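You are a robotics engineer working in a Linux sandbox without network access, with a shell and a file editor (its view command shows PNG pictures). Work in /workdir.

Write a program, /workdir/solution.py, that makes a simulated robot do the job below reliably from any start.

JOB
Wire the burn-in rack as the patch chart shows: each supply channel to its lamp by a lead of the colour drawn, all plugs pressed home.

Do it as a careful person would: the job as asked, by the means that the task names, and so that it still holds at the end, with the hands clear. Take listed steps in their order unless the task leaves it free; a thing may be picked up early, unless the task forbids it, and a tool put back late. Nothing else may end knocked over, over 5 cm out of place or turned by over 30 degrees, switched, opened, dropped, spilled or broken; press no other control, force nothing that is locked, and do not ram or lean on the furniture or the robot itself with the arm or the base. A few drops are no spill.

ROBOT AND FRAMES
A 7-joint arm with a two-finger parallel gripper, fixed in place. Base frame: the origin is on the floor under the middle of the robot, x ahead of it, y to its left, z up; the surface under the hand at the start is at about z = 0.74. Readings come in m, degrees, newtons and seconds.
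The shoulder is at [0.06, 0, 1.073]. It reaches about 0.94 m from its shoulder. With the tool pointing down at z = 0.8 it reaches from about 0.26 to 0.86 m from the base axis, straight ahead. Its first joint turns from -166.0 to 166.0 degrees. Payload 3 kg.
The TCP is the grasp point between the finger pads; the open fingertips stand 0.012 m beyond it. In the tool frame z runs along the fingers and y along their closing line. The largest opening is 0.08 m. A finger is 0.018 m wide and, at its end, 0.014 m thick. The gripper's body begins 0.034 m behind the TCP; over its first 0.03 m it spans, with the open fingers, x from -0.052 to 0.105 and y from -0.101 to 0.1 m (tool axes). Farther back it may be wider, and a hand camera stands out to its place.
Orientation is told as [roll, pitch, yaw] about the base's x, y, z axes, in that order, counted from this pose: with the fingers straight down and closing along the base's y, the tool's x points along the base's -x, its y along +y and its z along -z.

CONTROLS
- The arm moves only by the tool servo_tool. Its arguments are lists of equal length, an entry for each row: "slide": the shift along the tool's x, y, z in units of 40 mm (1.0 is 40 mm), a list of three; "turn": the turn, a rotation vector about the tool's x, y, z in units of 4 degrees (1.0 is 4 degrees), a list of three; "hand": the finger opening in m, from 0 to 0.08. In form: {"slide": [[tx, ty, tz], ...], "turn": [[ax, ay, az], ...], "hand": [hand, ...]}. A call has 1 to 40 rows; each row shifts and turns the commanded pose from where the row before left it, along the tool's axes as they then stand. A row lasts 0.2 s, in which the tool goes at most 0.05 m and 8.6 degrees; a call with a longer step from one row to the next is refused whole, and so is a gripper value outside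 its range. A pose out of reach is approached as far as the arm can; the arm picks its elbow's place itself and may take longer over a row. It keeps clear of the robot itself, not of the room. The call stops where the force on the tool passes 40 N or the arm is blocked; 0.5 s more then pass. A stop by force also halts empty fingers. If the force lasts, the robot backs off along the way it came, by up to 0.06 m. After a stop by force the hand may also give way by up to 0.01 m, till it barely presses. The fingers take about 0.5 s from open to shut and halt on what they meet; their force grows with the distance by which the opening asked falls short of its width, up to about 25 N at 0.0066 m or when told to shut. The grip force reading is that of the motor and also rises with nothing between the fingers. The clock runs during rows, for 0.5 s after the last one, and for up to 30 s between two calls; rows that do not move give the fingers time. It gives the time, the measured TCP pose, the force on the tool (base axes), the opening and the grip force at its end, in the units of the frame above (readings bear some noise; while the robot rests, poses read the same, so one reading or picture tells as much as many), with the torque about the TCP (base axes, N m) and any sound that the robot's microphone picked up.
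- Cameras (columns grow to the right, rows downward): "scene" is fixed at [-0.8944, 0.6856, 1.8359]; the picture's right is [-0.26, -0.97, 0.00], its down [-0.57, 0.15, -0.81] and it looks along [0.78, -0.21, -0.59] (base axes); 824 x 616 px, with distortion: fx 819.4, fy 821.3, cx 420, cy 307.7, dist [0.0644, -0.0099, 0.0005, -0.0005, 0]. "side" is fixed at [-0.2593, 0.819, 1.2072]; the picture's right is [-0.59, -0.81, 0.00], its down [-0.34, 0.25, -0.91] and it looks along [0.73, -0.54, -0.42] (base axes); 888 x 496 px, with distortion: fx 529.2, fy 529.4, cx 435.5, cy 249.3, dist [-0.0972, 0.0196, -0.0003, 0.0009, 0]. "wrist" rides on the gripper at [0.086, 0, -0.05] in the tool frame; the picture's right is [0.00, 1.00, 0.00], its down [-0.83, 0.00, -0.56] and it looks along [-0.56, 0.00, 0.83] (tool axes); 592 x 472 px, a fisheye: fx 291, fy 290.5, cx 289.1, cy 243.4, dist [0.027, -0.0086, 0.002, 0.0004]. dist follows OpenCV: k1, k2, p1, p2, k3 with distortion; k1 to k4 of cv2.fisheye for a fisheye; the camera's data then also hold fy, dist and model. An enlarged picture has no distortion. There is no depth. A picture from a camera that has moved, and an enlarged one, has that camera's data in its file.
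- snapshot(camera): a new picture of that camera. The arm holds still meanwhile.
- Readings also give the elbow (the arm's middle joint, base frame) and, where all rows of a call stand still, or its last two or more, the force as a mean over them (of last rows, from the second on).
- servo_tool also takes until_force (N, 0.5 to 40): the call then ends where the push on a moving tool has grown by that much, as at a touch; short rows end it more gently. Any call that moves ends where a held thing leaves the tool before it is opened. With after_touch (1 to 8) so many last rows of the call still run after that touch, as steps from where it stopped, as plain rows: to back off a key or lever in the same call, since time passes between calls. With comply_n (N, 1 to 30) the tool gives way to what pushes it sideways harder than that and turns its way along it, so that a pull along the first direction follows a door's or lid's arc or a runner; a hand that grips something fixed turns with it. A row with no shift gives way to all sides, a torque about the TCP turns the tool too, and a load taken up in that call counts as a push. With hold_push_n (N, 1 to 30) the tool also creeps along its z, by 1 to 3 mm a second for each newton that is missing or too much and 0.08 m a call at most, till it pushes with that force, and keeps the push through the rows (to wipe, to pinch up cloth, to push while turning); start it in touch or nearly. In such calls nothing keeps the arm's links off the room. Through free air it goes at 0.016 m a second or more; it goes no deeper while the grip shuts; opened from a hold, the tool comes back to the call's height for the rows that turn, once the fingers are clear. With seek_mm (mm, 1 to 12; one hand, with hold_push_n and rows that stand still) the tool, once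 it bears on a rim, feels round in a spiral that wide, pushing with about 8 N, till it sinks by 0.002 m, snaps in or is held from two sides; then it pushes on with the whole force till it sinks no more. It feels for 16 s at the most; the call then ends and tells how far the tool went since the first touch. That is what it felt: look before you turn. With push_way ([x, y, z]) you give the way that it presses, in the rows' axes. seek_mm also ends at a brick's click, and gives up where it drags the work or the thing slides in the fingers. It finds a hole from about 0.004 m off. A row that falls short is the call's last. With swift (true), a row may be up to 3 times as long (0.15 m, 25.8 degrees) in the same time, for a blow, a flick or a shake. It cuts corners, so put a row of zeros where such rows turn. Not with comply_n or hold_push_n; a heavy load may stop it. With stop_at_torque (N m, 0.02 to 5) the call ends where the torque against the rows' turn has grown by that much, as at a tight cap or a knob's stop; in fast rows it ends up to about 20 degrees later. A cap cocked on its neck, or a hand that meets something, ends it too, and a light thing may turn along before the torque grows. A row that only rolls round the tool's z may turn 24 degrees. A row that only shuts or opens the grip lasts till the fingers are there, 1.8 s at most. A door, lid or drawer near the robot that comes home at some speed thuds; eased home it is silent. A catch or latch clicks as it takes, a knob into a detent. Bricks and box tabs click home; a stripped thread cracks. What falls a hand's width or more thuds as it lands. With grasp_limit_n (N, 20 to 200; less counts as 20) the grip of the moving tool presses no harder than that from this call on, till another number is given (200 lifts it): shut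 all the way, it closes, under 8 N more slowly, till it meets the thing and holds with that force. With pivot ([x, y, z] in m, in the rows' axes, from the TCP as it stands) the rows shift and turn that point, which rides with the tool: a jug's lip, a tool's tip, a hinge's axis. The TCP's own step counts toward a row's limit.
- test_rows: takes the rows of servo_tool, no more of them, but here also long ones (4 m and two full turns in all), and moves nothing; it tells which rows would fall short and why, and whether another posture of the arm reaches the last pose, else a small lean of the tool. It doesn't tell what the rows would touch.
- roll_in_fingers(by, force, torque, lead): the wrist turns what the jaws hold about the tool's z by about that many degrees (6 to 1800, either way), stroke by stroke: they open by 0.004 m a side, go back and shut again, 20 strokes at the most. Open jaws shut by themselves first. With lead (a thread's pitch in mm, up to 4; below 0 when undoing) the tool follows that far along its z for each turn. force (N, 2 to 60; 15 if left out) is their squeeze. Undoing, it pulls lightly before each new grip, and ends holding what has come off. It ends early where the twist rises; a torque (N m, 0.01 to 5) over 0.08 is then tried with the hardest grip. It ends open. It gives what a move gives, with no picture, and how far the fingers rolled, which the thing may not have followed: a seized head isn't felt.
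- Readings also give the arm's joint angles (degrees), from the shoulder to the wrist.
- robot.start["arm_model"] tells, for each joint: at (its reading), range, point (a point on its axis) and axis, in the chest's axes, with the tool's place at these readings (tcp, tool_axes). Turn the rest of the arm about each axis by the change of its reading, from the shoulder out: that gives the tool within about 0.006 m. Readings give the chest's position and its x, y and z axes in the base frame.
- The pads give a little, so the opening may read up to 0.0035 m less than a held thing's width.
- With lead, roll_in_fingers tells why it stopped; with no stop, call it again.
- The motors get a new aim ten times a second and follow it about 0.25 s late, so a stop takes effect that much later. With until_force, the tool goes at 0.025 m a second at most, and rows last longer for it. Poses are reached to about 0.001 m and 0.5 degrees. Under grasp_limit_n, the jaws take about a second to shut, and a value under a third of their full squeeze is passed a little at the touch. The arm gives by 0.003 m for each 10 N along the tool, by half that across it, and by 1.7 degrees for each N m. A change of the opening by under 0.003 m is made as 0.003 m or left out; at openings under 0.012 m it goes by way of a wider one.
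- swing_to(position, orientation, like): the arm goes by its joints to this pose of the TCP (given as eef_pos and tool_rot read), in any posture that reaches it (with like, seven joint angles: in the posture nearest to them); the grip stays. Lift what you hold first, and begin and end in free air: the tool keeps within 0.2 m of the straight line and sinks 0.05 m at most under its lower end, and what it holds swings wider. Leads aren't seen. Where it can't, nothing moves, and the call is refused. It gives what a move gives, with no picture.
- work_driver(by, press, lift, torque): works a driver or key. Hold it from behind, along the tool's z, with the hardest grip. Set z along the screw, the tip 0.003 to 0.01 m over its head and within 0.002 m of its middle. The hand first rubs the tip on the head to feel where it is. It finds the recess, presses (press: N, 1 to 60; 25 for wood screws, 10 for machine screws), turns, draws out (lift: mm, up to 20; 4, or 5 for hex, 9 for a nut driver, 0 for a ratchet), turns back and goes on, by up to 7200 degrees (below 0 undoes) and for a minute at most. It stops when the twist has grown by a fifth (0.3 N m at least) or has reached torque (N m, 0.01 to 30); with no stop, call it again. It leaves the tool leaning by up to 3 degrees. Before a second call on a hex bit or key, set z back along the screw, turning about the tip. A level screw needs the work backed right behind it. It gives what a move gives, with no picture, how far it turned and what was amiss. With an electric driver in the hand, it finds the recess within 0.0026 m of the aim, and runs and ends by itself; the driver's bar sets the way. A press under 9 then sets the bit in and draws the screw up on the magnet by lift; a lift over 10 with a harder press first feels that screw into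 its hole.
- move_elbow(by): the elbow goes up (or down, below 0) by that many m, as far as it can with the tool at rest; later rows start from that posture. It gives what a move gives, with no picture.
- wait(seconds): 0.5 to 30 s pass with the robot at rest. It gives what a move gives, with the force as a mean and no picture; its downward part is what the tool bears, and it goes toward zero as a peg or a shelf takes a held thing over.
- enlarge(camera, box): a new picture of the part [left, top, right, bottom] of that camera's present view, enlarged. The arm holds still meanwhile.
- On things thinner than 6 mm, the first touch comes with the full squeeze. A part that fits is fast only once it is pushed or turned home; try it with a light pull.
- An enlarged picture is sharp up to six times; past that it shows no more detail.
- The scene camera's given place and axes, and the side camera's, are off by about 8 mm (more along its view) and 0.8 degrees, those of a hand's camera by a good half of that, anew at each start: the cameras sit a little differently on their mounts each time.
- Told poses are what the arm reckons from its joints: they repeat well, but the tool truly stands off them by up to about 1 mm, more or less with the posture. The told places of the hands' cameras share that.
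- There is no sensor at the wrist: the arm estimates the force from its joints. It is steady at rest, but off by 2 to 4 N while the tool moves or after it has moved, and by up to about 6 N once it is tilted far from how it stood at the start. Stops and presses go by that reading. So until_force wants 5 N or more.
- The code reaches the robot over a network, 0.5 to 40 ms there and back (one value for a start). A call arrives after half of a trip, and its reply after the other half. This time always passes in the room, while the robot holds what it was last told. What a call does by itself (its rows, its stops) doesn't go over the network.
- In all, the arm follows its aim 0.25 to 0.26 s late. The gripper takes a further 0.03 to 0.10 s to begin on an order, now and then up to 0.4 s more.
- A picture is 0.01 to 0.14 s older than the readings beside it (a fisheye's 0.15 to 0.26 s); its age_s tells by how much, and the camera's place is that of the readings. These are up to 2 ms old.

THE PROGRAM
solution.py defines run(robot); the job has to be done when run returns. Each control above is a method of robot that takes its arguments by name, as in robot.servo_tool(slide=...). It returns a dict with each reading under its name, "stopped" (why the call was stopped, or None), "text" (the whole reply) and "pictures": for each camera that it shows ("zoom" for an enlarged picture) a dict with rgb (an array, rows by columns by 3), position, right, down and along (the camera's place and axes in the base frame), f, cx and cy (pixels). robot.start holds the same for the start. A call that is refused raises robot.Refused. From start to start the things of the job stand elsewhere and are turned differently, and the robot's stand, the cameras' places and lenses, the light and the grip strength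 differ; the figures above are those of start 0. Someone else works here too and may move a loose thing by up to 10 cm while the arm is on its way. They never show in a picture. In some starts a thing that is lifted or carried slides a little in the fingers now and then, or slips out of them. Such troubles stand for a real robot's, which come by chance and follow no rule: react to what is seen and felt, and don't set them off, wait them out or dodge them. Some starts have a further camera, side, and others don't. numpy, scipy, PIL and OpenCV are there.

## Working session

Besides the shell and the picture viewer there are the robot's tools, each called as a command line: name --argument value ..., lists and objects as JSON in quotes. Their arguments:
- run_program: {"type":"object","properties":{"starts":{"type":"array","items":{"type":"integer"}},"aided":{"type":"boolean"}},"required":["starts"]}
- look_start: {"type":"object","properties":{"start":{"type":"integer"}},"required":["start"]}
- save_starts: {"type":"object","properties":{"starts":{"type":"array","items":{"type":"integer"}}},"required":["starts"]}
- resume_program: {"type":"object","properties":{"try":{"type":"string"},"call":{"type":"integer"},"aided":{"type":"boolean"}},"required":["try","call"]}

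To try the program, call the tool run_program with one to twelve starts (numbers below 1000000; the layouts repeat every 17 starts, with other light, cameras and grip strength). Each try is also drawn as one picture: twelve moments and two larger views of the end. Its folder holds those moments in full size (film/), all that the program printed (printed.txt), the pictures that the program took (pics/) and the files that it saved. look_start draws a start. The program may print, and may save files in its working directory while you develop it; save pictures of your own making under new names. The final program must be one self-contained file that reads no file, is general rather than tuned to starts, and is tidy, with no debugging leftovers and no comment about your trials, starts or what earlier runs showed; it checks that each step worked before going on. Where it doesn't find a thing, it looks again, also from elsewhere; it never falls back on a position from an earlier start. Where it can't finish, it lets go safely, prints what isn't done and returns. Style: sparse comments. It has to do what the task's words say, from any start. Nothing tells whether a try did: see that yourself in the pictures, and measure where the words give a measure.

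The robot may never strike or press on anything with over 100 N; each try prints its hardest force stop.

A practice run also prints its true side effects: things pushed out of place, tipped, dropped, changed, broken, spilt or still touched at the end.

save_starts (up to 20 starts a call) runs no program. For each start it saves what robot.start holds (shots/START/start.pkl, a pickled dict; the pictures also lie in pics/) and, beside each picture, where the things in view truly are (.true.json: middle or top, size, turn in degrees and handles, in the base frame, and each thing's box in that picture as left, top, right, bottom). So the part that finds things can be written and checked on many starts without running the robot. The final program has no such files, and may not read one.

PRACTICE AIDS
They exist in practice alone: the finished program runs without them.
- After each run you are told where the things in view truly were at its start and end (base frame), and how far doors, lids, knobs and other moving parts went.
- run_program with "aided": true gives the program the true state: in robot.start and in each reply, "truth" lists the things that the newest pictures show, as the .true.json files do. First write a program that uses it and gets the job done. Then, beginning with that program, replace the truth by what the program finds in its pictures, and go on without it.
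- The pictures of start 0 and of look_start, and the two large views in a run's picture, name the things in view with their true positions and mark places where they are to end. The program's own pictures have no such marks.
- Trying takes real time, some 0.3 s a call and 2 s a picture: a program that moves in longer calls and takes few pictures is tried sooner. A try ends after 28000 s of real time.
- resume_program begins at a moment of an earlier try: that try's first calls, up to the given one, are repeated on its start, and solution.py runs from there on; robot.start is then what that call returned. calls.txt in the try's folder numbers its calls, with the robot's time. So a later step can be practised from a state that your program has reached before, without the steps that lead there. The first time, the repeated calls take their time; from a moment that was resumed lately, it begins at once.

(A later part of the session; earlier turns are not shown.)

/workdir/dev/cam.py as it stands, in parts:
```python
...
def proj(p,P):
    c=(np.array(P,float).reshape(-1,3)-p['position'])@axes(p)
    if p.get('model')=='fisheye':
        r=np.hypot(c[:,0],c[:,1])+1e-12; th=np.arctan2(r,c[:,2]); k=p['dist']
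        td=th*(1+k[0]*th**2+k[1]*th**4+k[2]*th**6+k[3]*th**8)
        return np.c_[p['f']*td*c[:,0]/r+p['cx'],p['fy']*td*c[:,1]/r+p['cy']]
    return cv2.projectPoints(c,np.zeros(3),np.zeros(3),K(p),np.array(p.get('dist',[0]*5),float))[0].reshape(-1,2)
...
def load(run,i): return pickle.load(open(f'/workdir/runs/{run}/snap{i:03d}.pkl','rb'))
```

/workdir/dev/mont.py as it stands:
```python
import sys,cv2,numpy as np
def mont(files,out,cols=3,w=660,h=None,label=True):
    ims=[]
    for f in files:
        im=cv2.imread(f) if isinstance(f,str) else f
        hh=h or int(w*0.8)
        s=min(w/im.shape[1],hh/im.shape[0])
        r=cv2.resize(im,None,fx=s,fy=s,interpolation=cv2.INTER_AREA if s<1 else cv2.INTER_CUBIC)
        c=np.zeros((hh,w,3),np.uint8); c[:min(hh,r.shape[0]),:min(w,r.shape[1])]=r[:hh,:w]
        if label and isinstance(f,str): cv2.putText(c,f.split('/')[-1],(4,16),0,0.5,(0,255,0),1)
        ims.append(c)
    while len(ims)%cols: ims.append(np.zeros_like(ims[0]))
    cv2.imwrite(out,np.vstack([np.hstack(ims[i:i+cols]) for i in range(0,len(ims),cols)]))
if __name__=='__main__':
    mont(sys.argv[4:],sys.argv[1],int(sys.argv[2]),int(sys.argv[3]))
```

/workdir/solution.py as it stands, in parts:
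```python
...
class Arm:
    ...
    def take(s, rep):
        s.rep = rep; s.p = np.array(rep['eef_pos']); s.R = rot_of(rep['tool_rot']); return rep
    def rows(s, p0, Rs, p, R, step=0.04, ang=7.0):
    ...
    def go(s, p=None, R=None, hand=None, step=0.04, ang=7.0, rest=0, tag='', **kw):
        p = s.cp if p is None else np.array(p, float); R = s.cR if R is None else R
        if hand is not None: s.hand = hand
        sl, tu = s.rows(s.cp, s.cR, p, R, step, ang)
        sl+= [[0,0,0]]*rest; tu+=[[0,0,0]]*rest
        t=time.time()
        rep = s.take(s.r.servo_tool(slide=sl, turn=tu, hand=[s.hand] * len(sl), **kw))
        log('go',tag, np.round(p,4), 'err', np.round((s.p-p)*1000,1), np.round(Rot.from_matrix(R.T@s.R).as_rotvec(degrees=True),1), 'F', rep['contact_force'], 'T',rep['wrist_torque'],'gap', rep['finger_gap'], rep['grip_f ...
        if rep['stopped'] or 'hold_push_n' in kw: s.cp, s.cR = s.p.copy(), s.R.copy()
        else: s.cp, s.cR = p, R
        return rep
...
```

View /workdir/view/a.png

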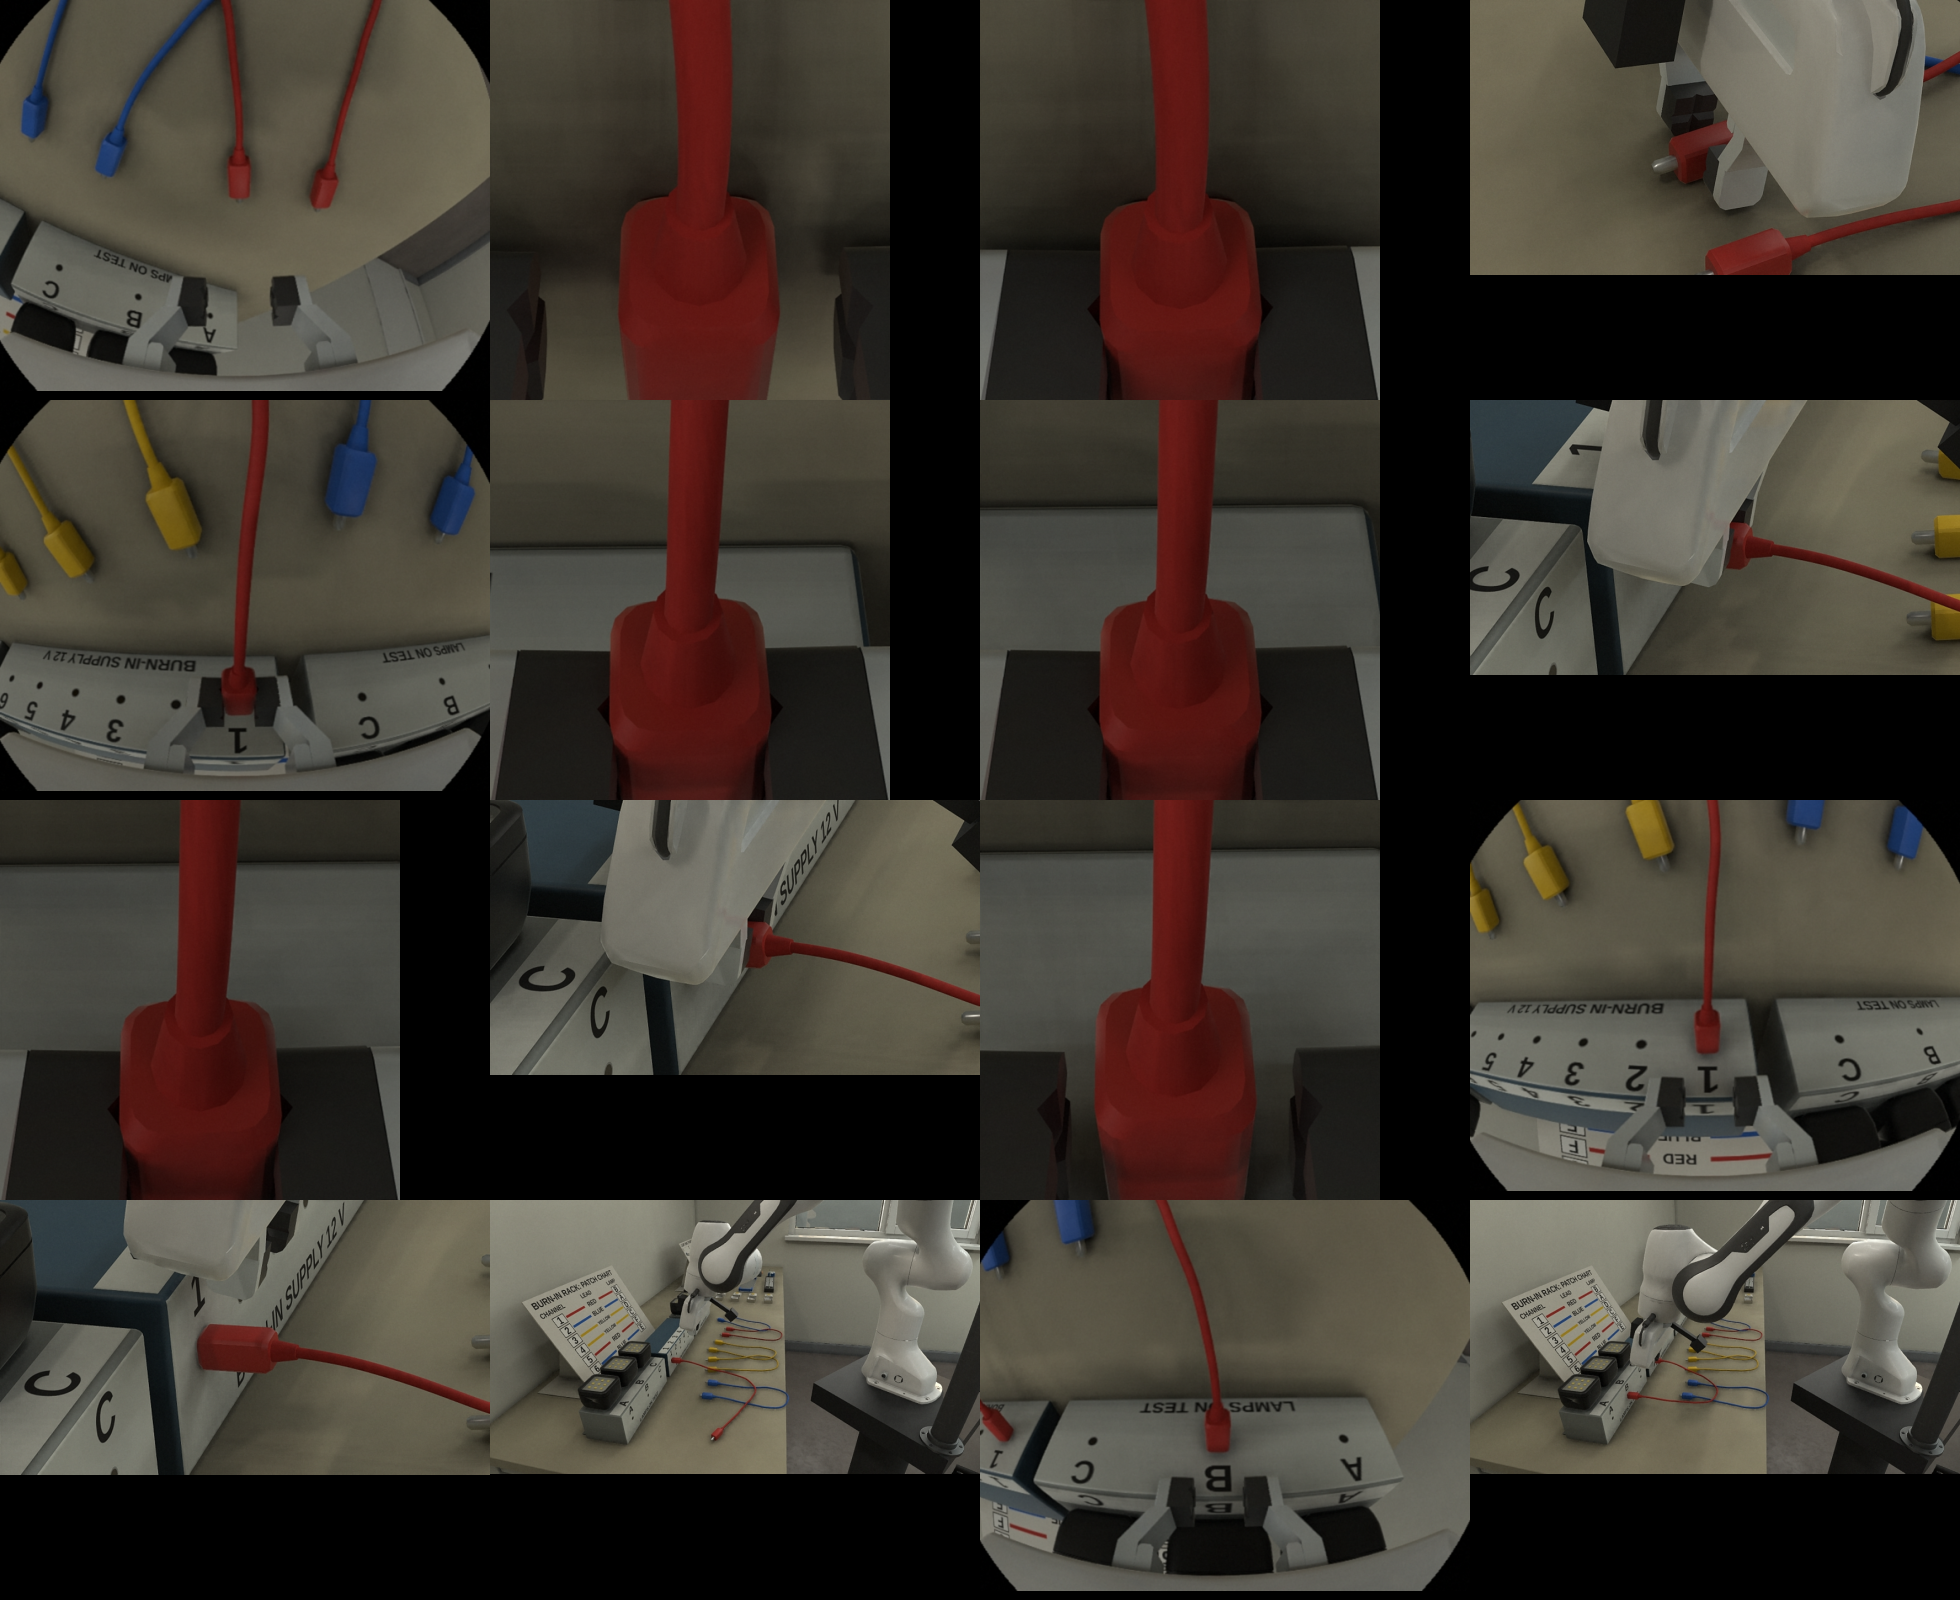

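save_starts --starts '[17,18,19,20,21,22,23,24,25,26,27,28,29,30,31,32,33,34,35,36]'

```text
shots/17: start.pkl, pics/000_scene.true.json, pics/000_wrist.true.json, pics/000_side.true.json
shots/18: start.pkl, pics/000_scene.true.json, pics/000_wrist.true.json, pics/000_side.true.json
shots/19: start.pkl, pics/000_scene.true.json, pics/000_wrist.true.json, pics/000_side.true.json
shots/20: start.pkl, pics/000_scene.true.json, pics/000_wrist.true.json, pics/000_side.true.json
shots/21: start.pkl, pics/000_scene.true.json, pics/000_wrist.true.json, pics/000_side.true.json
shots/22: start.pkl, pics/000_scene.true.json, pics/000_wrist.true.json, pics/000_side.true.json
shots/23: start.pkl, pics/000_scene.true.json, pics/000_wrist.true.json, pics/000_side.true.json
shots/24: start.pkl, pics/000_scene.true.json, pics/000_wrist.true.json, pics/000_side.true.json
shots/25: start.pkl, pics/000_scene.true.json, pics/000_wrist.true.json, pics/000_side.true.json
shots/26: start.pkl, pics/000_scene.true.json, pics/000_wrist.true.json, pics/000_side.true.json
shots/27: start.pkl, pics/000_scene.true.json, pics/000_wrist.true.json, pics/000_side.true.json
shots/28: start.pkl, pics/000_scene.true.json, pics/000_wrist.true.json, pics/000_side.true.json
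shots/29: start.pkl, pics/000_scene.true.json, pics/000_wrist.true.json, pics/000_side.true.json
shots/30: start.pkl, pics/000_scene.true.json, pics/000_wrist.true.json, pics/000_side.true.json
shots/31: start.pkl, pics/000_scene.true.json, pics/000_wrist.true.json, pics/000_side.true.json
shots/32: start.pkl, pics/000_scene.true.json, pics/000_wrist.true.json, pics/000_side.true.json
shots/33: start.pkl, pics/000_scene.true.json, pics/000_wrist.true.json, pics/000_side.true.json
shots/34: start.pkl, pics/000_scene.true.json, pics/000_wrist.true.json, pics/000_side.true.json
shots/35: start.pkl, pics/000_scene.true.json, pics/000_wrist.true.json, pics/000_side.true.json
shots/36: start.pkl, pics/000_scene.true.json, pics/000_wrist.true.json, pics/000_side.true.json
```

```bash
cd /workdir/dev; cat > col.py <<'EOF'
from cam import *
import json
from mont import mont
ims=[]
for i in range(37):
    d=pickle.load(open(f'../shots/{i}/start.pkl','rb')); p=d['pictures']['wrist']
    T=json.load(open(f'../shots/{i}/pics/000_wrist.true.json'))['things']
    hsv=cv2.cvtColor(cv2.blur(p['rgb'],(3,3)),cv2.COLOR_RGB2HSV); out={}
    for x in T:
        if 'plug' in x['name']:
            c=np.array(x['centre']); 
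            if np.linalg.norm(c-p['position'])>0.5: continue
            u,v=proj(p,c)[0].astype(int)
            if 8<u<584 and 8<v<330:
                w=hsv[v-5:v+6,u-5:u+6].reshape(-1,3); out.setdefault(x['name'][0],[]).append(np.median(w[np.argsort(w[:,1])[-25:]],0))
                u,v=proj(p,c+[0.035,0.035,0])[0].astype(int); out.setdefault('t',[]).append(hsv[v,u])
    print(i,list(d['pictures']),p['rgb'].shape[:2],p['f'],{k:np.median(v,0).astype(int).tolist() for k,v in sorted(out.items())})
    ims.append(p['rgb'][:,:,::-1])
mont(ims[13:37],'../view/a.png',6,320)
EOF
python3 col.py
```

```text
0 ['scene', 'wrist', 'side'] (472, 592) 291.0 {'b': [110, 164, 123], 'r': [2, 193, 82], 't': [23, 58, 107], 'y': [23, 201, 151]}
1 ['scene', 'wrist', 'side'] (472, 592) 291.0 {'b': [110, 170, 106], 'r': [2, 183, 112], 't': [20, 64, 104], 'y': [21, 221, 102]}
2 ['scene', 'wrist', 'side'] (472, 592) 291.0 {'b': [110, 161, 124], 'r': [2, 192, 103], 't': [19, 74, 110], 'y': [22, 209, 164]}
3 ['scene', 'wrist', 'side'] (472, 592) 291.0 {'b': [109, 176, 95], 'r': [2, 192, 127], 't': [20, 66, 118]}
4 ['scene', 'wrist', 'side'] (472, 592) 291.0 {'b': [109, 179, 111], 'r': [2, 196, 99], 't': [21, 59, 107], 'y': [22, 208, 141]}
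5 ['scene', 'wrist', 'side'] (472, 592) 291.0 {'r': [3, 195, 102], 't': [22, 73, 118]}
6 ['scene', 'wrist', 'side'] (472, 592) 291.0 {'r': [2, 189, 131], 't': [17, 69, 104], 'y': [21, 208, 160]}
7 ['scene', 'wrist', 'side'] (472, 592) 291.0 {'r': [2, 187, 122], 't': [19, 67, 116], 'y': [22, 201, 164]}
8 ['scene', 'wrist', 'side'] (472, 592) 291.0 {}
9 ['scene', 'wrist', 'side'] (472, 592) 291.0 {'b': [109, 182, 109], 'r': [3, 197, 87], 't': [24, 53, 106], 'y': [23, 202, 146]}
10 ['scene', 'wrist', 'side'] (472, 592) 291.0 {}
11 ['scene', 'wrist', 'side'] (472, 592) 291.0 {'r': [1, 182, 113], 't': [21, 54, 103], 'y': [23, 199, 148]}
12 ['scene', 'wrist', 'side'] (472, 592) 291.0 {'r': [1, 177, 142], 't': [30, 36, 134], 'y': [24, 199, 176]}
13 ['scene', 'wrist', 'side'] (472, 592) 291.0 {'r': [2, 187, 136], 't': [20, 65, 121], 'y': [22, 201, 176]}
14 ['scene', 'wrist', 'side'] (472, 592) 291.0 {}
15 ['scene', 'wrist', 'side'] (472, 592) 291.0 {'b': [109, 173, 129], 'r': [2, 183, 129], 't': [24, 55, 103], 'y': [23, 202, 144]}
16 ['scene', 'wrist', 'side'] (472, 592) 291.0 {'r': [1, 184, 137], 't': [21, 56, 121], 'y': [22, 208, 155]}
17 ['scene', 'wrist', 'side'] (472, 592) 291.0 {'r': [2, 190, 134], 't': [20, 67, 116], 'y': [22, 207, 166]}
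18 ['scene', 'wrist', 'side'] (472, 592) 291.0 {'b': [110, 177, 121], 'r': [2, 200, 118], 't': [19, 69, 128], 'y': [22, 210, 179]}
19 ['scene', 'wrist', 'side'] (472, 592) 291.0 {'r': [2, 177, 117], 't': [24, 58, 105]}
20 ['scene', 'wrist', 'side'] (472, 592) 291.0 {'t': [20, 56, 109], 'y': [22, 206, 156]}
21 ['scene', 'wrist', 'side'] (472, 592) 291.0 {'r': [2, 174, 140], 't': [23, 49, 124], 'y': [23, 194, 175]}
22 ['scene', 'wrist', 'side'] (472, 592) 291.0 {'r': [2, 181, 136], 't': [22, 61, 104]}
23 ['scene', 'wrist', 'side'] (472, 592) 291.0 {}
24 ['scene', 'wrist', 'side'] (472, 592) 291.0 {'b': [109, 164, 94], 'r': [2, 192, 109], 't': [20, 77, 98], 'y': [22, 207, 128]}
25 ['scene', 'wrist', 'side'] (472, 592) 291.0 {'b': [109, 169, 117], 'r': [2, 185, 113], 't': [21, 64, 104], 'y': [22, 206, 154]}
26 ['scene', 'wrist', 'side'] (472, 592) 291.0 {'r': [2, 191, 132], 't': [21, 63, 114], 'y': [22, 210, 158]}
27 ['scene', 'wrist', 'side'] (472, 592) 291.0 {'r': [2, 191, 117], 't': [24, 55, 122], 'y': [23, 214, 157]}
28 ['scene', 'wrist', 'side'] (472, 592) 291.0 {}
29 ['scene', 'wrist', 'side'] (472, 592) 291.0 {'b': [109, 167, 102], 'r': [2, 185, 124], 't': [19, 76, 118]}
30 ['scene', 'wrist', 'side'] (472, 592) 291.0 {'b': [109, 170, 122], 'r': [2, 192, 115], 't': [20, 69, 125], 'y': [22, 219, 121]}
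31 ['scene', 'wrist', 'side'] (472, 592) 291.0 {}
32 ['scene', 'wrist', 'side'] (472, 592) 291.0 {'b': [110, 165, 96], 'r': [2, 190, 113], 't': [22, 59, 103], 'y': [22, 202, 159]}
33 ['scene', 'wrist', 'side'] (472, 592) 291.0 {'r': [2, 186, 125], 't': [24, 53, 116], 'y': [23, 206, 149]}
34 ['scene', 'wrist', 'side'] (472, 592) 291.0 {'r': [2, 184, 110], 't': [20, 68, 104]}
35 ['scene', 'wrist', 'side'] (472, 592) 291.0 {}
36 ['scene', 'wrist', 'side'] (472, 592) 291.0 {}
```

View /workdir/view/a.png

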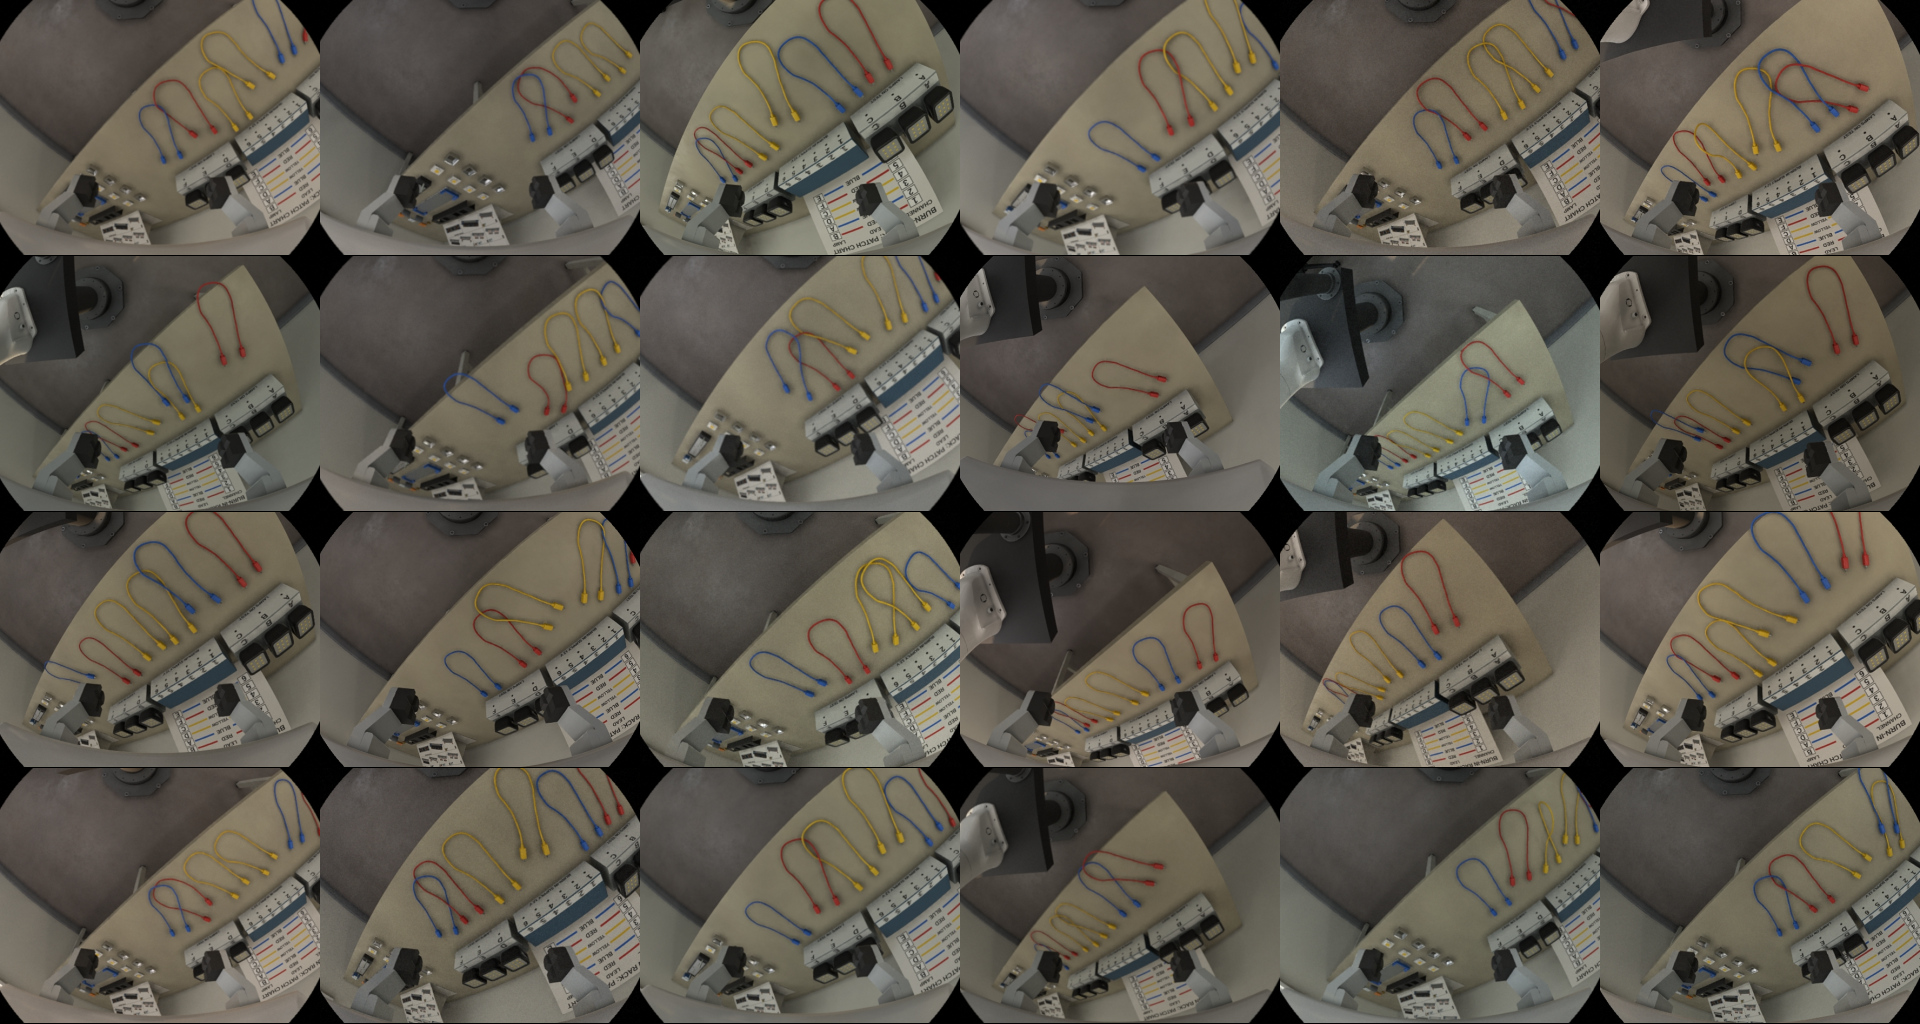

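```bash
cd /workdir; df -h . | tail -1; mkdir -p src; cat > src/a_core.py <<'EOF'
"""Wire a burn-in rack as its patch chart shows.

Lengths are in mm and angles in degrees. Once the rack is found, everything is told in the rack's
frame: x into the panels, y to the left along them, z up from the bench.
"""
import itertools
from dataclasses import dataclass
from functools import cache, cached_property

import cv2
import numpy as np
from scipy.ndimage import map_coordinates
from scipy.optimize import least_squares, linear_sum_assignment
from scipy.spatial.transform import Rotation

BENCH_Z = 740.0
UP = np.array([0.0, 0.0, 1.0])
HAND_DOWN = np.diag([-1.0, 1.0, -1.0])
COLOURS = ("red", "yellow", "blue")

SOCKET_NAMES = "ABC123456DEF"
SOCKET_Y = np.array([365.0, 280, 195, 105, 63, 21, -21, -63, -105, -195, -280, -365])
SOCKET_Z, SOCKET_WIDTH = 42.0, 6.4
SOCKETS = np.column_stack([np.zeros(12), SOCKET_Y, np.full(12, SOCKET_Z)])
CHANNELS, LAMPS = (3, 4, 5, 6, 7, 8), (0, 1, 2, 9, 10, 11)
RACK_HALF, RACK_TOP, LAMP_FRONT, LAMP_TOP = 412.0, 75.0, 24.0, 125.0

# A plug, measured from the middle of its body toward the pin.
HALF_WIDTH, NOSE, TIP, TAIL = 7.0, 13.0, 23.0, -23.0
CABLE_RADIUS, CABLE_LENGTH = 2.3, 385.0

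TILT = 12.0  # keeps the hand off the lamps and its camera off the bench


class Stuck(Exception):
    """The job cannot go on."""


def heading(yaw):
    return np.array([np.cos(np.radians(yaw)), np.sin(np.radians(yaw)), 0.0])


def bearing(v):
    return float(np.degrees(np.arctan2(v[1], v[0])))


def wrap(angle):
    return (angle + 180.0) % 360.0 - 180.0


def attitude(yaw, pitch=0.0, roll=0.0):
    """Axes whose x points along yaw and rises by pitch."""
    return Rotation.from_euler("xyz", [roll, -pitch, yaw], degrees=True).as_matrix()


def hand_axes(yaw, tilt=0.0, roll=0.0):
    """Tool axes with the camera trailing and the fingers leaning forward by tilt."""
    return attitude(yaw, tilt, roll) @ HAND_DOWN


def turned(rotvec):
    return Rotation.from_rotvec(rotvec).as_matrix()


def sample(image, uv, outside=0.0):
    uv = np.asarray(uv)
    return map_coordinates(image, [uv[..., 1], uv[..., 0]], order=1, cval=outside)


class View:
    """A picture with its camera's place."""

    def __init__(self, picture, position, axes):
        self.picture, self.position, self.axes = picture, position, axes
        self.rgb = np.asarray(picture["rgb"])
        self.focal = np.array([picture["f"], picture.get("fy", picture["f"])], float)
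        self.middle = np.array([picture["cx"], picture["cy"]], float)
        self.fisheye = picture.get("model") == "fisheye"
        self.dist = np.array(picture.get("dist", np.zeros(5)), float)
        self._edges = {}

    def project(self, points):
        c = (np.asarray(points, float) - self.position) @ self.axes
        k, across = self.dist, np.hypot(c[..., 0], c[..., 1]) + 1e-9
        if self.fisheye:
            a = np.minimum(np.arctan2(across, c[..., 2]), 1.6)
            r = a * (1 + a**2 * (k[0] + a**2 * (k[1] + a**2 * (k[2] + a**2 * k[3]))))
        else:
            a = np.minimum(across / np.maximum(c[..., 2], 1e-6), 1.6)
            r = a * (1 + a**2 * (k[0] + a**2 * k[1]))
        return c[..., :2] * (r / across)[..., None] * self.focal + self.middle

    def rays(self, uv):
        flat = ((np.asarray(uv, float) - self.middle) / self.focal).reshape(-1, 1, 2)
        undistort = cv2.fisheye.undistortPoints if self.fisheye else cv2.undistortPoints
        flat = undistort(flat, np.eye(3), self.dist).reshape(-1, 2)
        rays = np.column_stack([flat, np.ones(len(flat))]) @ self.axes.T
        return rays / np.linalg.norm(rays, axis=1, keepdims=True)

    def on_level(self, uv, z):
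        rays = self.rays(uv)
        return self.position + rays * ((z - self.position[2]) / np.minimum(rays[:, 2:], -1e-3))

    def pixel_size(self, points):
        return np.linalg.norm(points - self.position, axis=-1) / self.focal[0]

    def warp(self, image, points):
        uv = self.project(points).astype(np.float32)
        return cv2.remap(image, uv[..., 0], uv[..., 1], cv2.INTER_LINEAR)

    def shows(self, points):
        """Whether the points lie in the picture, away from its rim and from the hand."""
        uv = self.project(points)
        seen = np.all((uv > 2) & (uv < np.array(self.rgb.shape[1::-1]) - 3), axis=-1)
        if self.fisheye:
            off = (uv - self.middle) / self.focal
            seen &= (np.linalg.norm(off, axis=-1) < 0.99) & (off[..., 1] < 0.28)
        return seen

    @cached_property
    def grey(self):
        return cv2.GaussianBlur(cv2.cvtColor(self.rgb, cv2.COLOR_RGB2GRAY).astype(np.float32), (0, 0), 0.6)

    @cached_property
    def tint(self):
        """For each colour, how far each pixel has it: 0.5 at a lead's outline."""
        r, g, b = cv2.split(cv2.GaussianBlur(self.rgb.astype(np.float32), (0, 0), 0.6))
        bright = np.maximum(np.maximum(r, g), b) + 6
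        strength = {"red": ((r - np.maximum(g, b)) / bright - 0.34) / 0.4,
                    "yellow": ((np.minimum(r, g) - b) / bright - 0.37) / 0.3,
                    "blue": ((b - np.maximum(r, g)) / bright - 0.17) / 0.4}
        return {colour: np.clip(0.5 + s, 0, 1) for colour, s in strength.items()}

    def other_tints(self, colour):
        return np.maximum(*(self.tint[c] for c in COLOURS if c != colour))

    def edges(self, colour):
        """Distance in pixels to that colour's outline (negative inside) and to the other colours."""
        if colour not in self._edges:
            fine = cv2.resize(self.tint[colour], None, fx=2, fy=2, interpolation=cv2.INTER_LINEAR) > 0.5
            signed = np.where(fine, 0.5 - distance_to(~fine), distance_to(fine) - 0.5)
            self._edges[colour] = (cv2.resize(signed, self.rgb.shape[1::-1], interpolation=cv2.INTER_AREA) / 2,
                                   distance_to(self.other_tints(colour) > 0.5))
        return self._edges[colour]


def distance_to(mask):
    return np.minimum(cv2.distanceTransform((~mask).astype(np.uint8), cv2.DIST_L2, cv2.DIST_MASK_PRECISE), 1e3)


class Arm:
    """The robot, moved and read in a frame of our choice."""

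    def __init__(self, robot):
        self.robot, self.reply = robot, robot.start
        self.origin, self.turn = np.array([0.0, 0.0, BENCH_Z]), np.eye(3)
        self.camera_error = np.zeros(6)
        self.opening = self.gap
        self.aim_at_rest()

    def set_frame(self, origin, yaw):
        self.origin, self.turn = self.origin + self.turn @ origin, self.turn @ attitude(yaw)
        self.aim_at_rest()

    def aim_at_rest(self):
        self.aim, self.aim_axes = self.position, self.axes

    @property
    def position(self):
        return (np.array(self.reply["eef_pos"]) * 1000 - self.origin) @ self.turn

    @property
    def axes(self):
        return self.turn.T @ Rotation.from_euler("xyz", self.reply["tool_rot"], degrees=True).as_matrix() @ HAND_DOWN

    @property
    def yaw(self):
        return bearing(self.axes[:, 1]) - 90.0

    @property
    def force(self):
        return np.array(self.reply["contact_force"]) @ self.turn

    @property
    def gap(self):
        return self.reply["finger_gap"] * 1000

    def rows(self, poses, step, swing):
        rows, (place, axes) = [], (self.aim, self.aim_axes)
        for goal, goal_axes in poses:
            rotvec = Rotation.from_matrix(axes.T @ goal_axes).as_rotvec()
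            count = int(np.ceil(max(np.linalg.norm(goal - place) / step,
                                    np.degrees(np.linalg.norm(rotvec)) / swing, 1e-6)))
            for i in range(count):
                slide = (goal - place) @ axes @ turned(rotvec * i / count) / count
                rows.append(((slide / 40).tolist(), (np.degrees(rotvec) / count / 4).tolist()))
            place, axes = goal, goal_axes
        return rows

    def follow(self, poses, opening=None, step=45.0, swing=8.0, rest=2, **options):
        """Go through the poses; False if the arm was stopped or fell short."""
        poses = [(np.array(place, float), axes) for place, axes in poses]
        self.opening = self.opening if opening is None else opening
        rows = self.rows(poses, step, swing) + [([0, 0, 0], [0, 0, 0])] * rest
        self.heard = ""
        for first in range(0, len(rows), 40):
            slides, turns = zip(*rows[first:first + 40])
            self.reply = self.robot.servo_tool(slide=list(slides), turn=list(turns),
                                               hand=[self.opening / 1000] * len(slides), **options)
            self.heard += str(self.reply.get("heard") or "")
            if self.reply["stopped"]:
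                self.aim_at_rest()
                return False
        self.aim, self.aim_axes = poses[-1]
        slack = Rotation.from_matrix(self.aim_axes.T @ self.axes).as_rotvec()
        if np.linalg.norm(self.position - self.aim) > 15 or np.linalg.norm(slack) > 0.09:
            self.aim_at_rest()
            return False
        if rest and np.linalg.norm(self.force) < 5:  # in free air, what is left over is drift of the aim
            self.aim, self.aim_axes = (self.aim + self.position) / 2, self.aim_axes @ turned(slack / 2)
        return True

    def go(self, place=None, axes=None, **options):
        return self.follow([(self.aim if place is None else place, self.aim_axes if axes is None else axes)], **options)

    def view_of(self, picture, on_hand=True, error=None):
        position = (np.array(picture["position"]) * 1000 - self.origin) @ self.turn
        u, _, vt = np.linalg.svd(np.array([picture["right"], picture["down"], picture["along"]]).T)
        view = View(picture, position, self.turn.T @ u @ vt)
        view.tool_axes = self.axes
        return remounted(view, self.camera_error) if on_hand else view

    def look(self):
        return self.view_of(self.robot.snapshot(camera="wrist")["pictures"]["wrist"])

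    def look_closely(self, view, points, margin):
        """An enlarged picture of those points, from where view was taken."""
        uv = view.project(points)
        low = np.maximum(uv.min(axis=0) - margin, 0)
        high = np.minimum(uv.max(axis=0) + margin, view.rgb.shape[1::-1])
        box = [int(v) for v in (*low, *high)]
        return self.view_of(self.robot.enlarge(camera="wrist", box=box)["pictures"]["zoom"])


def remounted(view, error):
    """The view of a hand camera that is off by error: a shift and a rotation vector, in tool axes."""
    tool = view.tool_axes
    moved = View(view.picture, view.position + tool @ error[:3], turned(tool @ np.radians(error[3:])) @ view.axes)
    moved.tool_axes = tool
    return moved


EOF
cat > src/b_rack.py <<'EOF'
# The rack and its chart

def socket_spots(view):
    """Pixel centres of small dark round spots that could be sockets."""
    light = cv2.morphologyEx(view.grey, cv2.MORPH_CLOSE, np.ones((21, 21), np.uint8))
    dark = 1 - view.grey / np.maximum(light, 1)
    _, _, stats, centres = cv2.connectedComponentsWithStats(((dark > 0.33) & (light > 35)).astype(np.uint8))
    widths = SOCKET_WIDTH / view.pixel_size(view.on_level(centres, SOCKET_Z))
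    spots = []
    for (x, y, w, h, area), width in zip(stats[1:], widths[1:]):
        inside = min(x, y) >= 2 and x + w + 2 <= dark.shape[1] and y + h + 2 <= dark.shape[0]
        if inside and area >= 3 and area > 0.5 * w * h and 0.5 * width < max(w, h) < 1.5 * width + 1:
            weight = np.clip(dark[y - 2:y + h + 2, x - 2:x + w + 2] - 0.15, 0, None)
            rows, columns = np.mgrid[y - 2:y + h + 2, x - 2:x + w + 2]
            spots.append([np.average(columns, weights=weight), np.average(rows, weights=weight)])
    return np.array(spots).reshape(-1, 2)


def socket_row(view):
    """The middle and yaw of the row of sockets in a view, or None."""
    spots = socket_spots(view)
    if len(spots) < 8:
        return None
    places = view.on_level(spots, SOCKET_Z)[:, :2]
    best, found = 7.0, None
    for (a, b), (i, j) in itertools.product(itertools.permutations(places, 2), ((3, 8), (3, 7), (4, 8), (4, 7))):
        left = (a - b) / (SOCKET_Y[i] - SOCKET_Y[j])
        middle = a - SOCKET_Y[i] * left
        if abs(np.linalg.norm(left) - 1) < 0.1 and (middle - view.position[:2]) @ [left[1], -left[0]] > 0:
            miss = np.linalg.norm((middle + SOCKET_Y[:, None] * left)[:, None] - places, axis=2).min(axis=1)
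            score = np.exp(-(miss / 7) ** 2).sum()
            if score > best:
                best, found = score, (np.array([*middle, 0.0]), bearing(left) - 90.0)
    return found


def middle_of_leads(arm):
    places = []
    for name, picture in arm.robot.start["pictures"].items():
        view = arm.view_of(picture, on_hand=name == "wrist")
        rows, columns = np.nonzero(np.maximum(view.tint["red"], view.tint["yellow"]) > 0.8)
        if len(rows):
            found = view.on_level(np.column_stack([columns, rows]), CABLE_RADIUS)
            places.append(found[np.linalg.norm(found[:, :2], axis=1) < 900])
    cells = np.unique(np.round(np.vstack(places or [np.empty((0, 3))]) / 10), axis=0) * 10
    return np.median(cells, axis=0) * [1, 1, 0] if len(cells) > 30 else arm.position * [1, 1, 0]


def find_rack(arm):
    """Look about from over the leads until the sockets show, and take up the rack's frame."""
    middle = middle_of_leads(arm)
    middle *= min(1.0, 560 / np.linalg.norm(middle))
    for turn, height in ((0, 220), (0, 170), (25, 220), (-25, 220), (50, 260), (-50, 260)):
        place = attitude(turn / 2) @ middle + height * UP
        arm.go(place, hand_axes(bearing(middle) + turn, 15), opening=80, rest=3)
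        found = socket_row(arm.look())
        if found:
            arm.set_frame(*found)
            return
    raise Stuck("the rack's sockets were not found")


SURVEY = [((-130, 0, 170), (0, 0, 0)), ((-120, 190, 130), (30, 15, 0)), ((-120, 220, 130), (-30, 15, 0)),
          ((-150, 0, 170), (0, 50, 0)), ((-120, -220, 130), (30, 15, 0)), ((-120, -190, 130), (-30, 15, 0)),
          ((-130, 0, 180), (0, 15, 25)), ((-130, 0, 180), (0, 15, -25)), ((-100, 0, 100), (0, 8, 0))]


def survey_rack(arm):
    """Fit the rack's place and the hand camera's mounting to the sockets seen from many sides."""
    views = []
    for place, angles in SURVEY:
        arm.go(place, hand_axes(*angles), rest=3)
        views.append(arm.look())
    spots = [socket_spots(view) for view in views]

    def sockets(guess):
        return SOCKETS @ attitude(guess[9]).T + guess[6:9]

    def residuals(guess, matches):
        errors = guess[10:].reshape(-1, 3)
        misses = [(remounted(view, guess[:6] + np.r_[error, 0, 0, 0]).project(sockets(guess)[which]) - uv) / 0.25
                  for view, error, (which, uv) in zip(views, errors, matches)]
        return np.concatenate([np.vstack(misses).ravel(), guess[:3] / 5, guess[3:6] / 0.5, guess[10:] / 0.25])

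    guess = np.zeros(10 + 3 * len(views))
    for gate in (14.0, 5.0, 1.5):
        matches = []
        for view, uv in zip(views, spots):
            view, uv = remounted(view, guess[:6]), np.vstack([uv, [-1e3, -1e3]])
            miss = np.linalg.norm(view.project(sockets(guess))[:, None] - uv, axis=2)
            size = view.pixel_size(sockets(guess))
            which = np.flatnonzero((miss.min(axis=1) * size < gate) & (size < 1.4))
            matches.append((which, uv[miss.argmin(axis=1)[which]]))
        guess = least_squares(residuals, guess, loss="soft_l1", args=(matches,), max_nfev=40).x
    sightings = np.bincount(np.concatenate([which for which, _ in matches]), minlength=12)
    dbg("survey", np.round(guess[:10], 2), sightings, np.abs(guess[10:]).max())  #DBG
    if sightings.sum() < 36 or sightings.min() < 1:
        return None
    arm.camera_error = arm.camera_error + guess[:6]
    arm.set_frame(guess[6:9], guess[9])
    turn = attitude(guess[9])
    views = [remounted(view, guess[:6]) for view in views]
    return [View(view.picture, (view.position - guess[6:9]) @ turn, turn.T @ view.axes) for view in views]


def glyph(patch):
    """The printed sign in the middle of a patch, scaled to a unit vector; None if there is none."""
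    dark = np.clip(1 - patch / max(np.percentile(patch, 80), 1), 0, 1)
    _, labels, stats, _ = cv2.connectedComponentsWithStats((dark > max(0.2, dark.max() / 2)).astype(np.uint8))
    rim = np.concatenate([labels[0], labels[-1], labels[:, 0], labels[:, -1]])
    areas = np.where(np.isin(np.arange(len(stats)), [0, *rim]), 0, stats[:, 4])
    if areas.max() < 0.01 * patch.size:
        return None
    x, y, w, h = stats[areas.argmax(), :4]
    shape = cv2.GaussianBlur(cv2.resize(dark[y:y + h, x:x + w], (20, 24), interpolation=cv2.INTER_AREA), (0, 0), 1.0)
    shape = shape.ravel() - shape.mean()
    return shape / np.linalg.norm(shape)


def socket_labels(views):
    """The sign printed over each socket, from the view that shows it best."""
    up, left = np.mgrid[31:5:-0.4, 14:-14:-0.4]
    labels = []
    for socket in SOCKETS:
        grid = socket + np.stack([0 * up, left, up], axis=-1)
        ranked = sorted(views, key=lambda v: (not v.shows(grid).all(), v.pixel_size(socket) ** 2 / -v.position[0]))
        signs = (glyph(view.warp(view.grey, grid)) for view in ranked[:4])
        labels.append(next((sign for sign in signs if sign is not None), None))
    return labels


def chart_bars(view):
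    """The chart's rows from the top, as (colour, left end, right end) in pixels of the inverted view."""
    bars = []
    for colour in COLOURS:
        count, labels, stats, centres = cv2.connectedComponentsWithStats((view.tint[colour] > 0.7).astype(np.uint8))
        behind = view.on_level(centres, RACK_TOP)[:, 0] > 70
        for i in range(1, count):
            w, h, area = stats[i, 2:]
            if behind[i] and w > 0.04 * labels.shape[1] and w > 3 * h and area > 0.3 * w * h:
                rows, columns = np.nonzero(labels == i)
                line = np.polyfit(columns, rows, 1)
                bars.append((colour, *(np.array([u, np.polyval(line, u)]) for u in (columns.max(), columns.min()))))
    rows = []
    for (colour, a, b), (other, c, d) in itertools.permutations(bars, 2):
        off_line = max(abs(np.interp(p[0], [d[0], a[0]], [d[1], a[1]]) - p[1]) for p in (b, c))
        if colour == other and b[0] > c[0] and off_line < 0.008 * (a[0] - d[0]):
            rows.append((colour, a, d))
    return sorted(rows, key=lambda row: -row[1][1])


def match_signs(signs, labels, sockets):
    """Which socket each sign names; None if that isn't clear."""
    if any(sign is None for sign in signs + [labels[s] for s in sockets]):
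        return None
    likeness = np.array(signs) @ np.array([labels[s] for s in sockets]).T
    rows, columns = linear_sum_assignment(-likeness)
    dbg("signs", np.round(likeness[rows, columns], 2), np.round(np.sort(likeness, axis=1)[:, -2], 2))  #DBG
    clear = likeness[rows, columns].min() > 0.6 and (likeness.argmax(axis=1) == columns).sum() >= len(sockets) - 1
    return [sockets[c] for c in columns] if clear else None


def chart_rows(view, labels):
    """The chart as (channel socket, lamp socket, colour) rows, or None."""
    bars = chart_bars(view)
    if len(bars) != len(CHANNELS):
        return None
    corners = np.float32([[side, row] for row in range(len(bars)) for side in (0, 1)])
    to_picture, _ = cv2.findHomography(corners, np.float32([end for _, *ends in bars for end in ends]))
    down, across = np.mgrid[-0.42:0.42:0.014, 0.025:0.2:0.003]
    named = []
    for sockets, columns in ((CHANNELS, -across[:, ::-1]), (LAMPS, 1 + across)):
        signs = []
        for row in range(len(bars)):
            uv = cv2.perspectiveTransform(np.stack([columns, down + row], axis=-1), to_picture)
            signs.append(glyph(sample(view.grey, uv)))
        named.append(match_signs(signs, labels, sockets))
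    return list(zip(*named, (colour for colour, _, _ in bars))) if all(named) else None


def read_chart(arm, labels):
    sheet = np.array([[x, y, z] for x, z in ((95, 40), (230, 260)) for y in (-190, 190)], float)
    for place, tilt in (((-110, 0, 290), 42), ((-70, 0, 330), 35), ((-140, 40, 270), 48), ((-90, -40, 350), 35)):
        arm.go(place, hand_axes(0, tilt), rest=3)
        rows = chart_rows(arm.look_closely(arm.look(), sheet, 5), labels)
        if rows:
            return rows
    return None


EOF
cat > dev/dbg_head.py <<'EOF'
import pickle as _pk, time as _time
np.set_printoptions(precision=2, suppress=True, linewidth=220)
_LOG = open('log.txt', 'w'); _META = []; _T0 = _time.time()
def dbg(*a): print(*a, file=_LOG, flush=True)
class Spy:
    def __init__(s, robot): s._r = robot; s.n = 0; s.start = robot.start; s.Refused = robot.Refused; s.truth = None
    def __getattr__(s, name):
        f = getattr(s._r, name)
        def call(**kw):
            rep = f(**kw); s.n += 1
            if rep.get('truth'): s.truth = rep['truth']
            for p in rep.get('pictures', {}).values(): p['call'] = s.n; p['truth'] = rep.get('truth')
            return rep
        return call
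_view_of, _follow = Arm.view_of, Arm.follow
def _v(self, picture, *a, **k):
    v = _view_of(self, picture, *a, **k)
    if 'call' in picture:
        _META.append(dict(pic={k: x for k, x in picture.items() if k != 'rgb'}, position=v.position, axes=v.axes, tool=(self.position, self.axes), frame=(self.origin, self.turn), err=self.camera_error, gap=self.gap))
        _pk.dump(_META, open('meta.pkl', 'wb'))
    return v
def _f(self, poses, *a, **k):
    ok = _follow(self, poses, *a, **k); r = self.reply
    dbg('  #%d t=%.0f/%.0f' % (self.robot.n, r['time_s'], _time.time() - _T0), 'to', np.round(poses[-1][0], 1), 'err', np.round(self.position - poses[-1][0], 1), 'yaw %.0f' % self.yaw, 'F', np.round(self.force, 0), 'gap %.1f' % self.gap, self.heard, '' if ok else 'FAILED %s' % r['stopped'])
    return ok
Arm.view_of, Arm.follow = _v, _f
EOF
cat > dev/e4.py <<'EOF'
def run(robot):
    arm = Arm(Spy(robot))
    find_rack(arm)
    views = survey_rack(arm)
    dbg('frame', arm.origin, bearing(arm.turn[:,0]))
    labels = socket_labels(views)
    rows = read_chart(arm, labels)
    print([(SOCKET_NAMES[a], SOCKET_NAMES[b], c) for a, b, c in rows or []], arm.origin)
    for y in (220, 0, -220):
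        arm.go((-155, y, 270), hand_axes(0, -15), rest=3); arm.look()
EOF
cat src/a_core.py src/b_rack.py dev/dbg_head.py dev/e4.py > solution.py
```

```text
/dev/vda        252G  1.8G   80G   3% /
```

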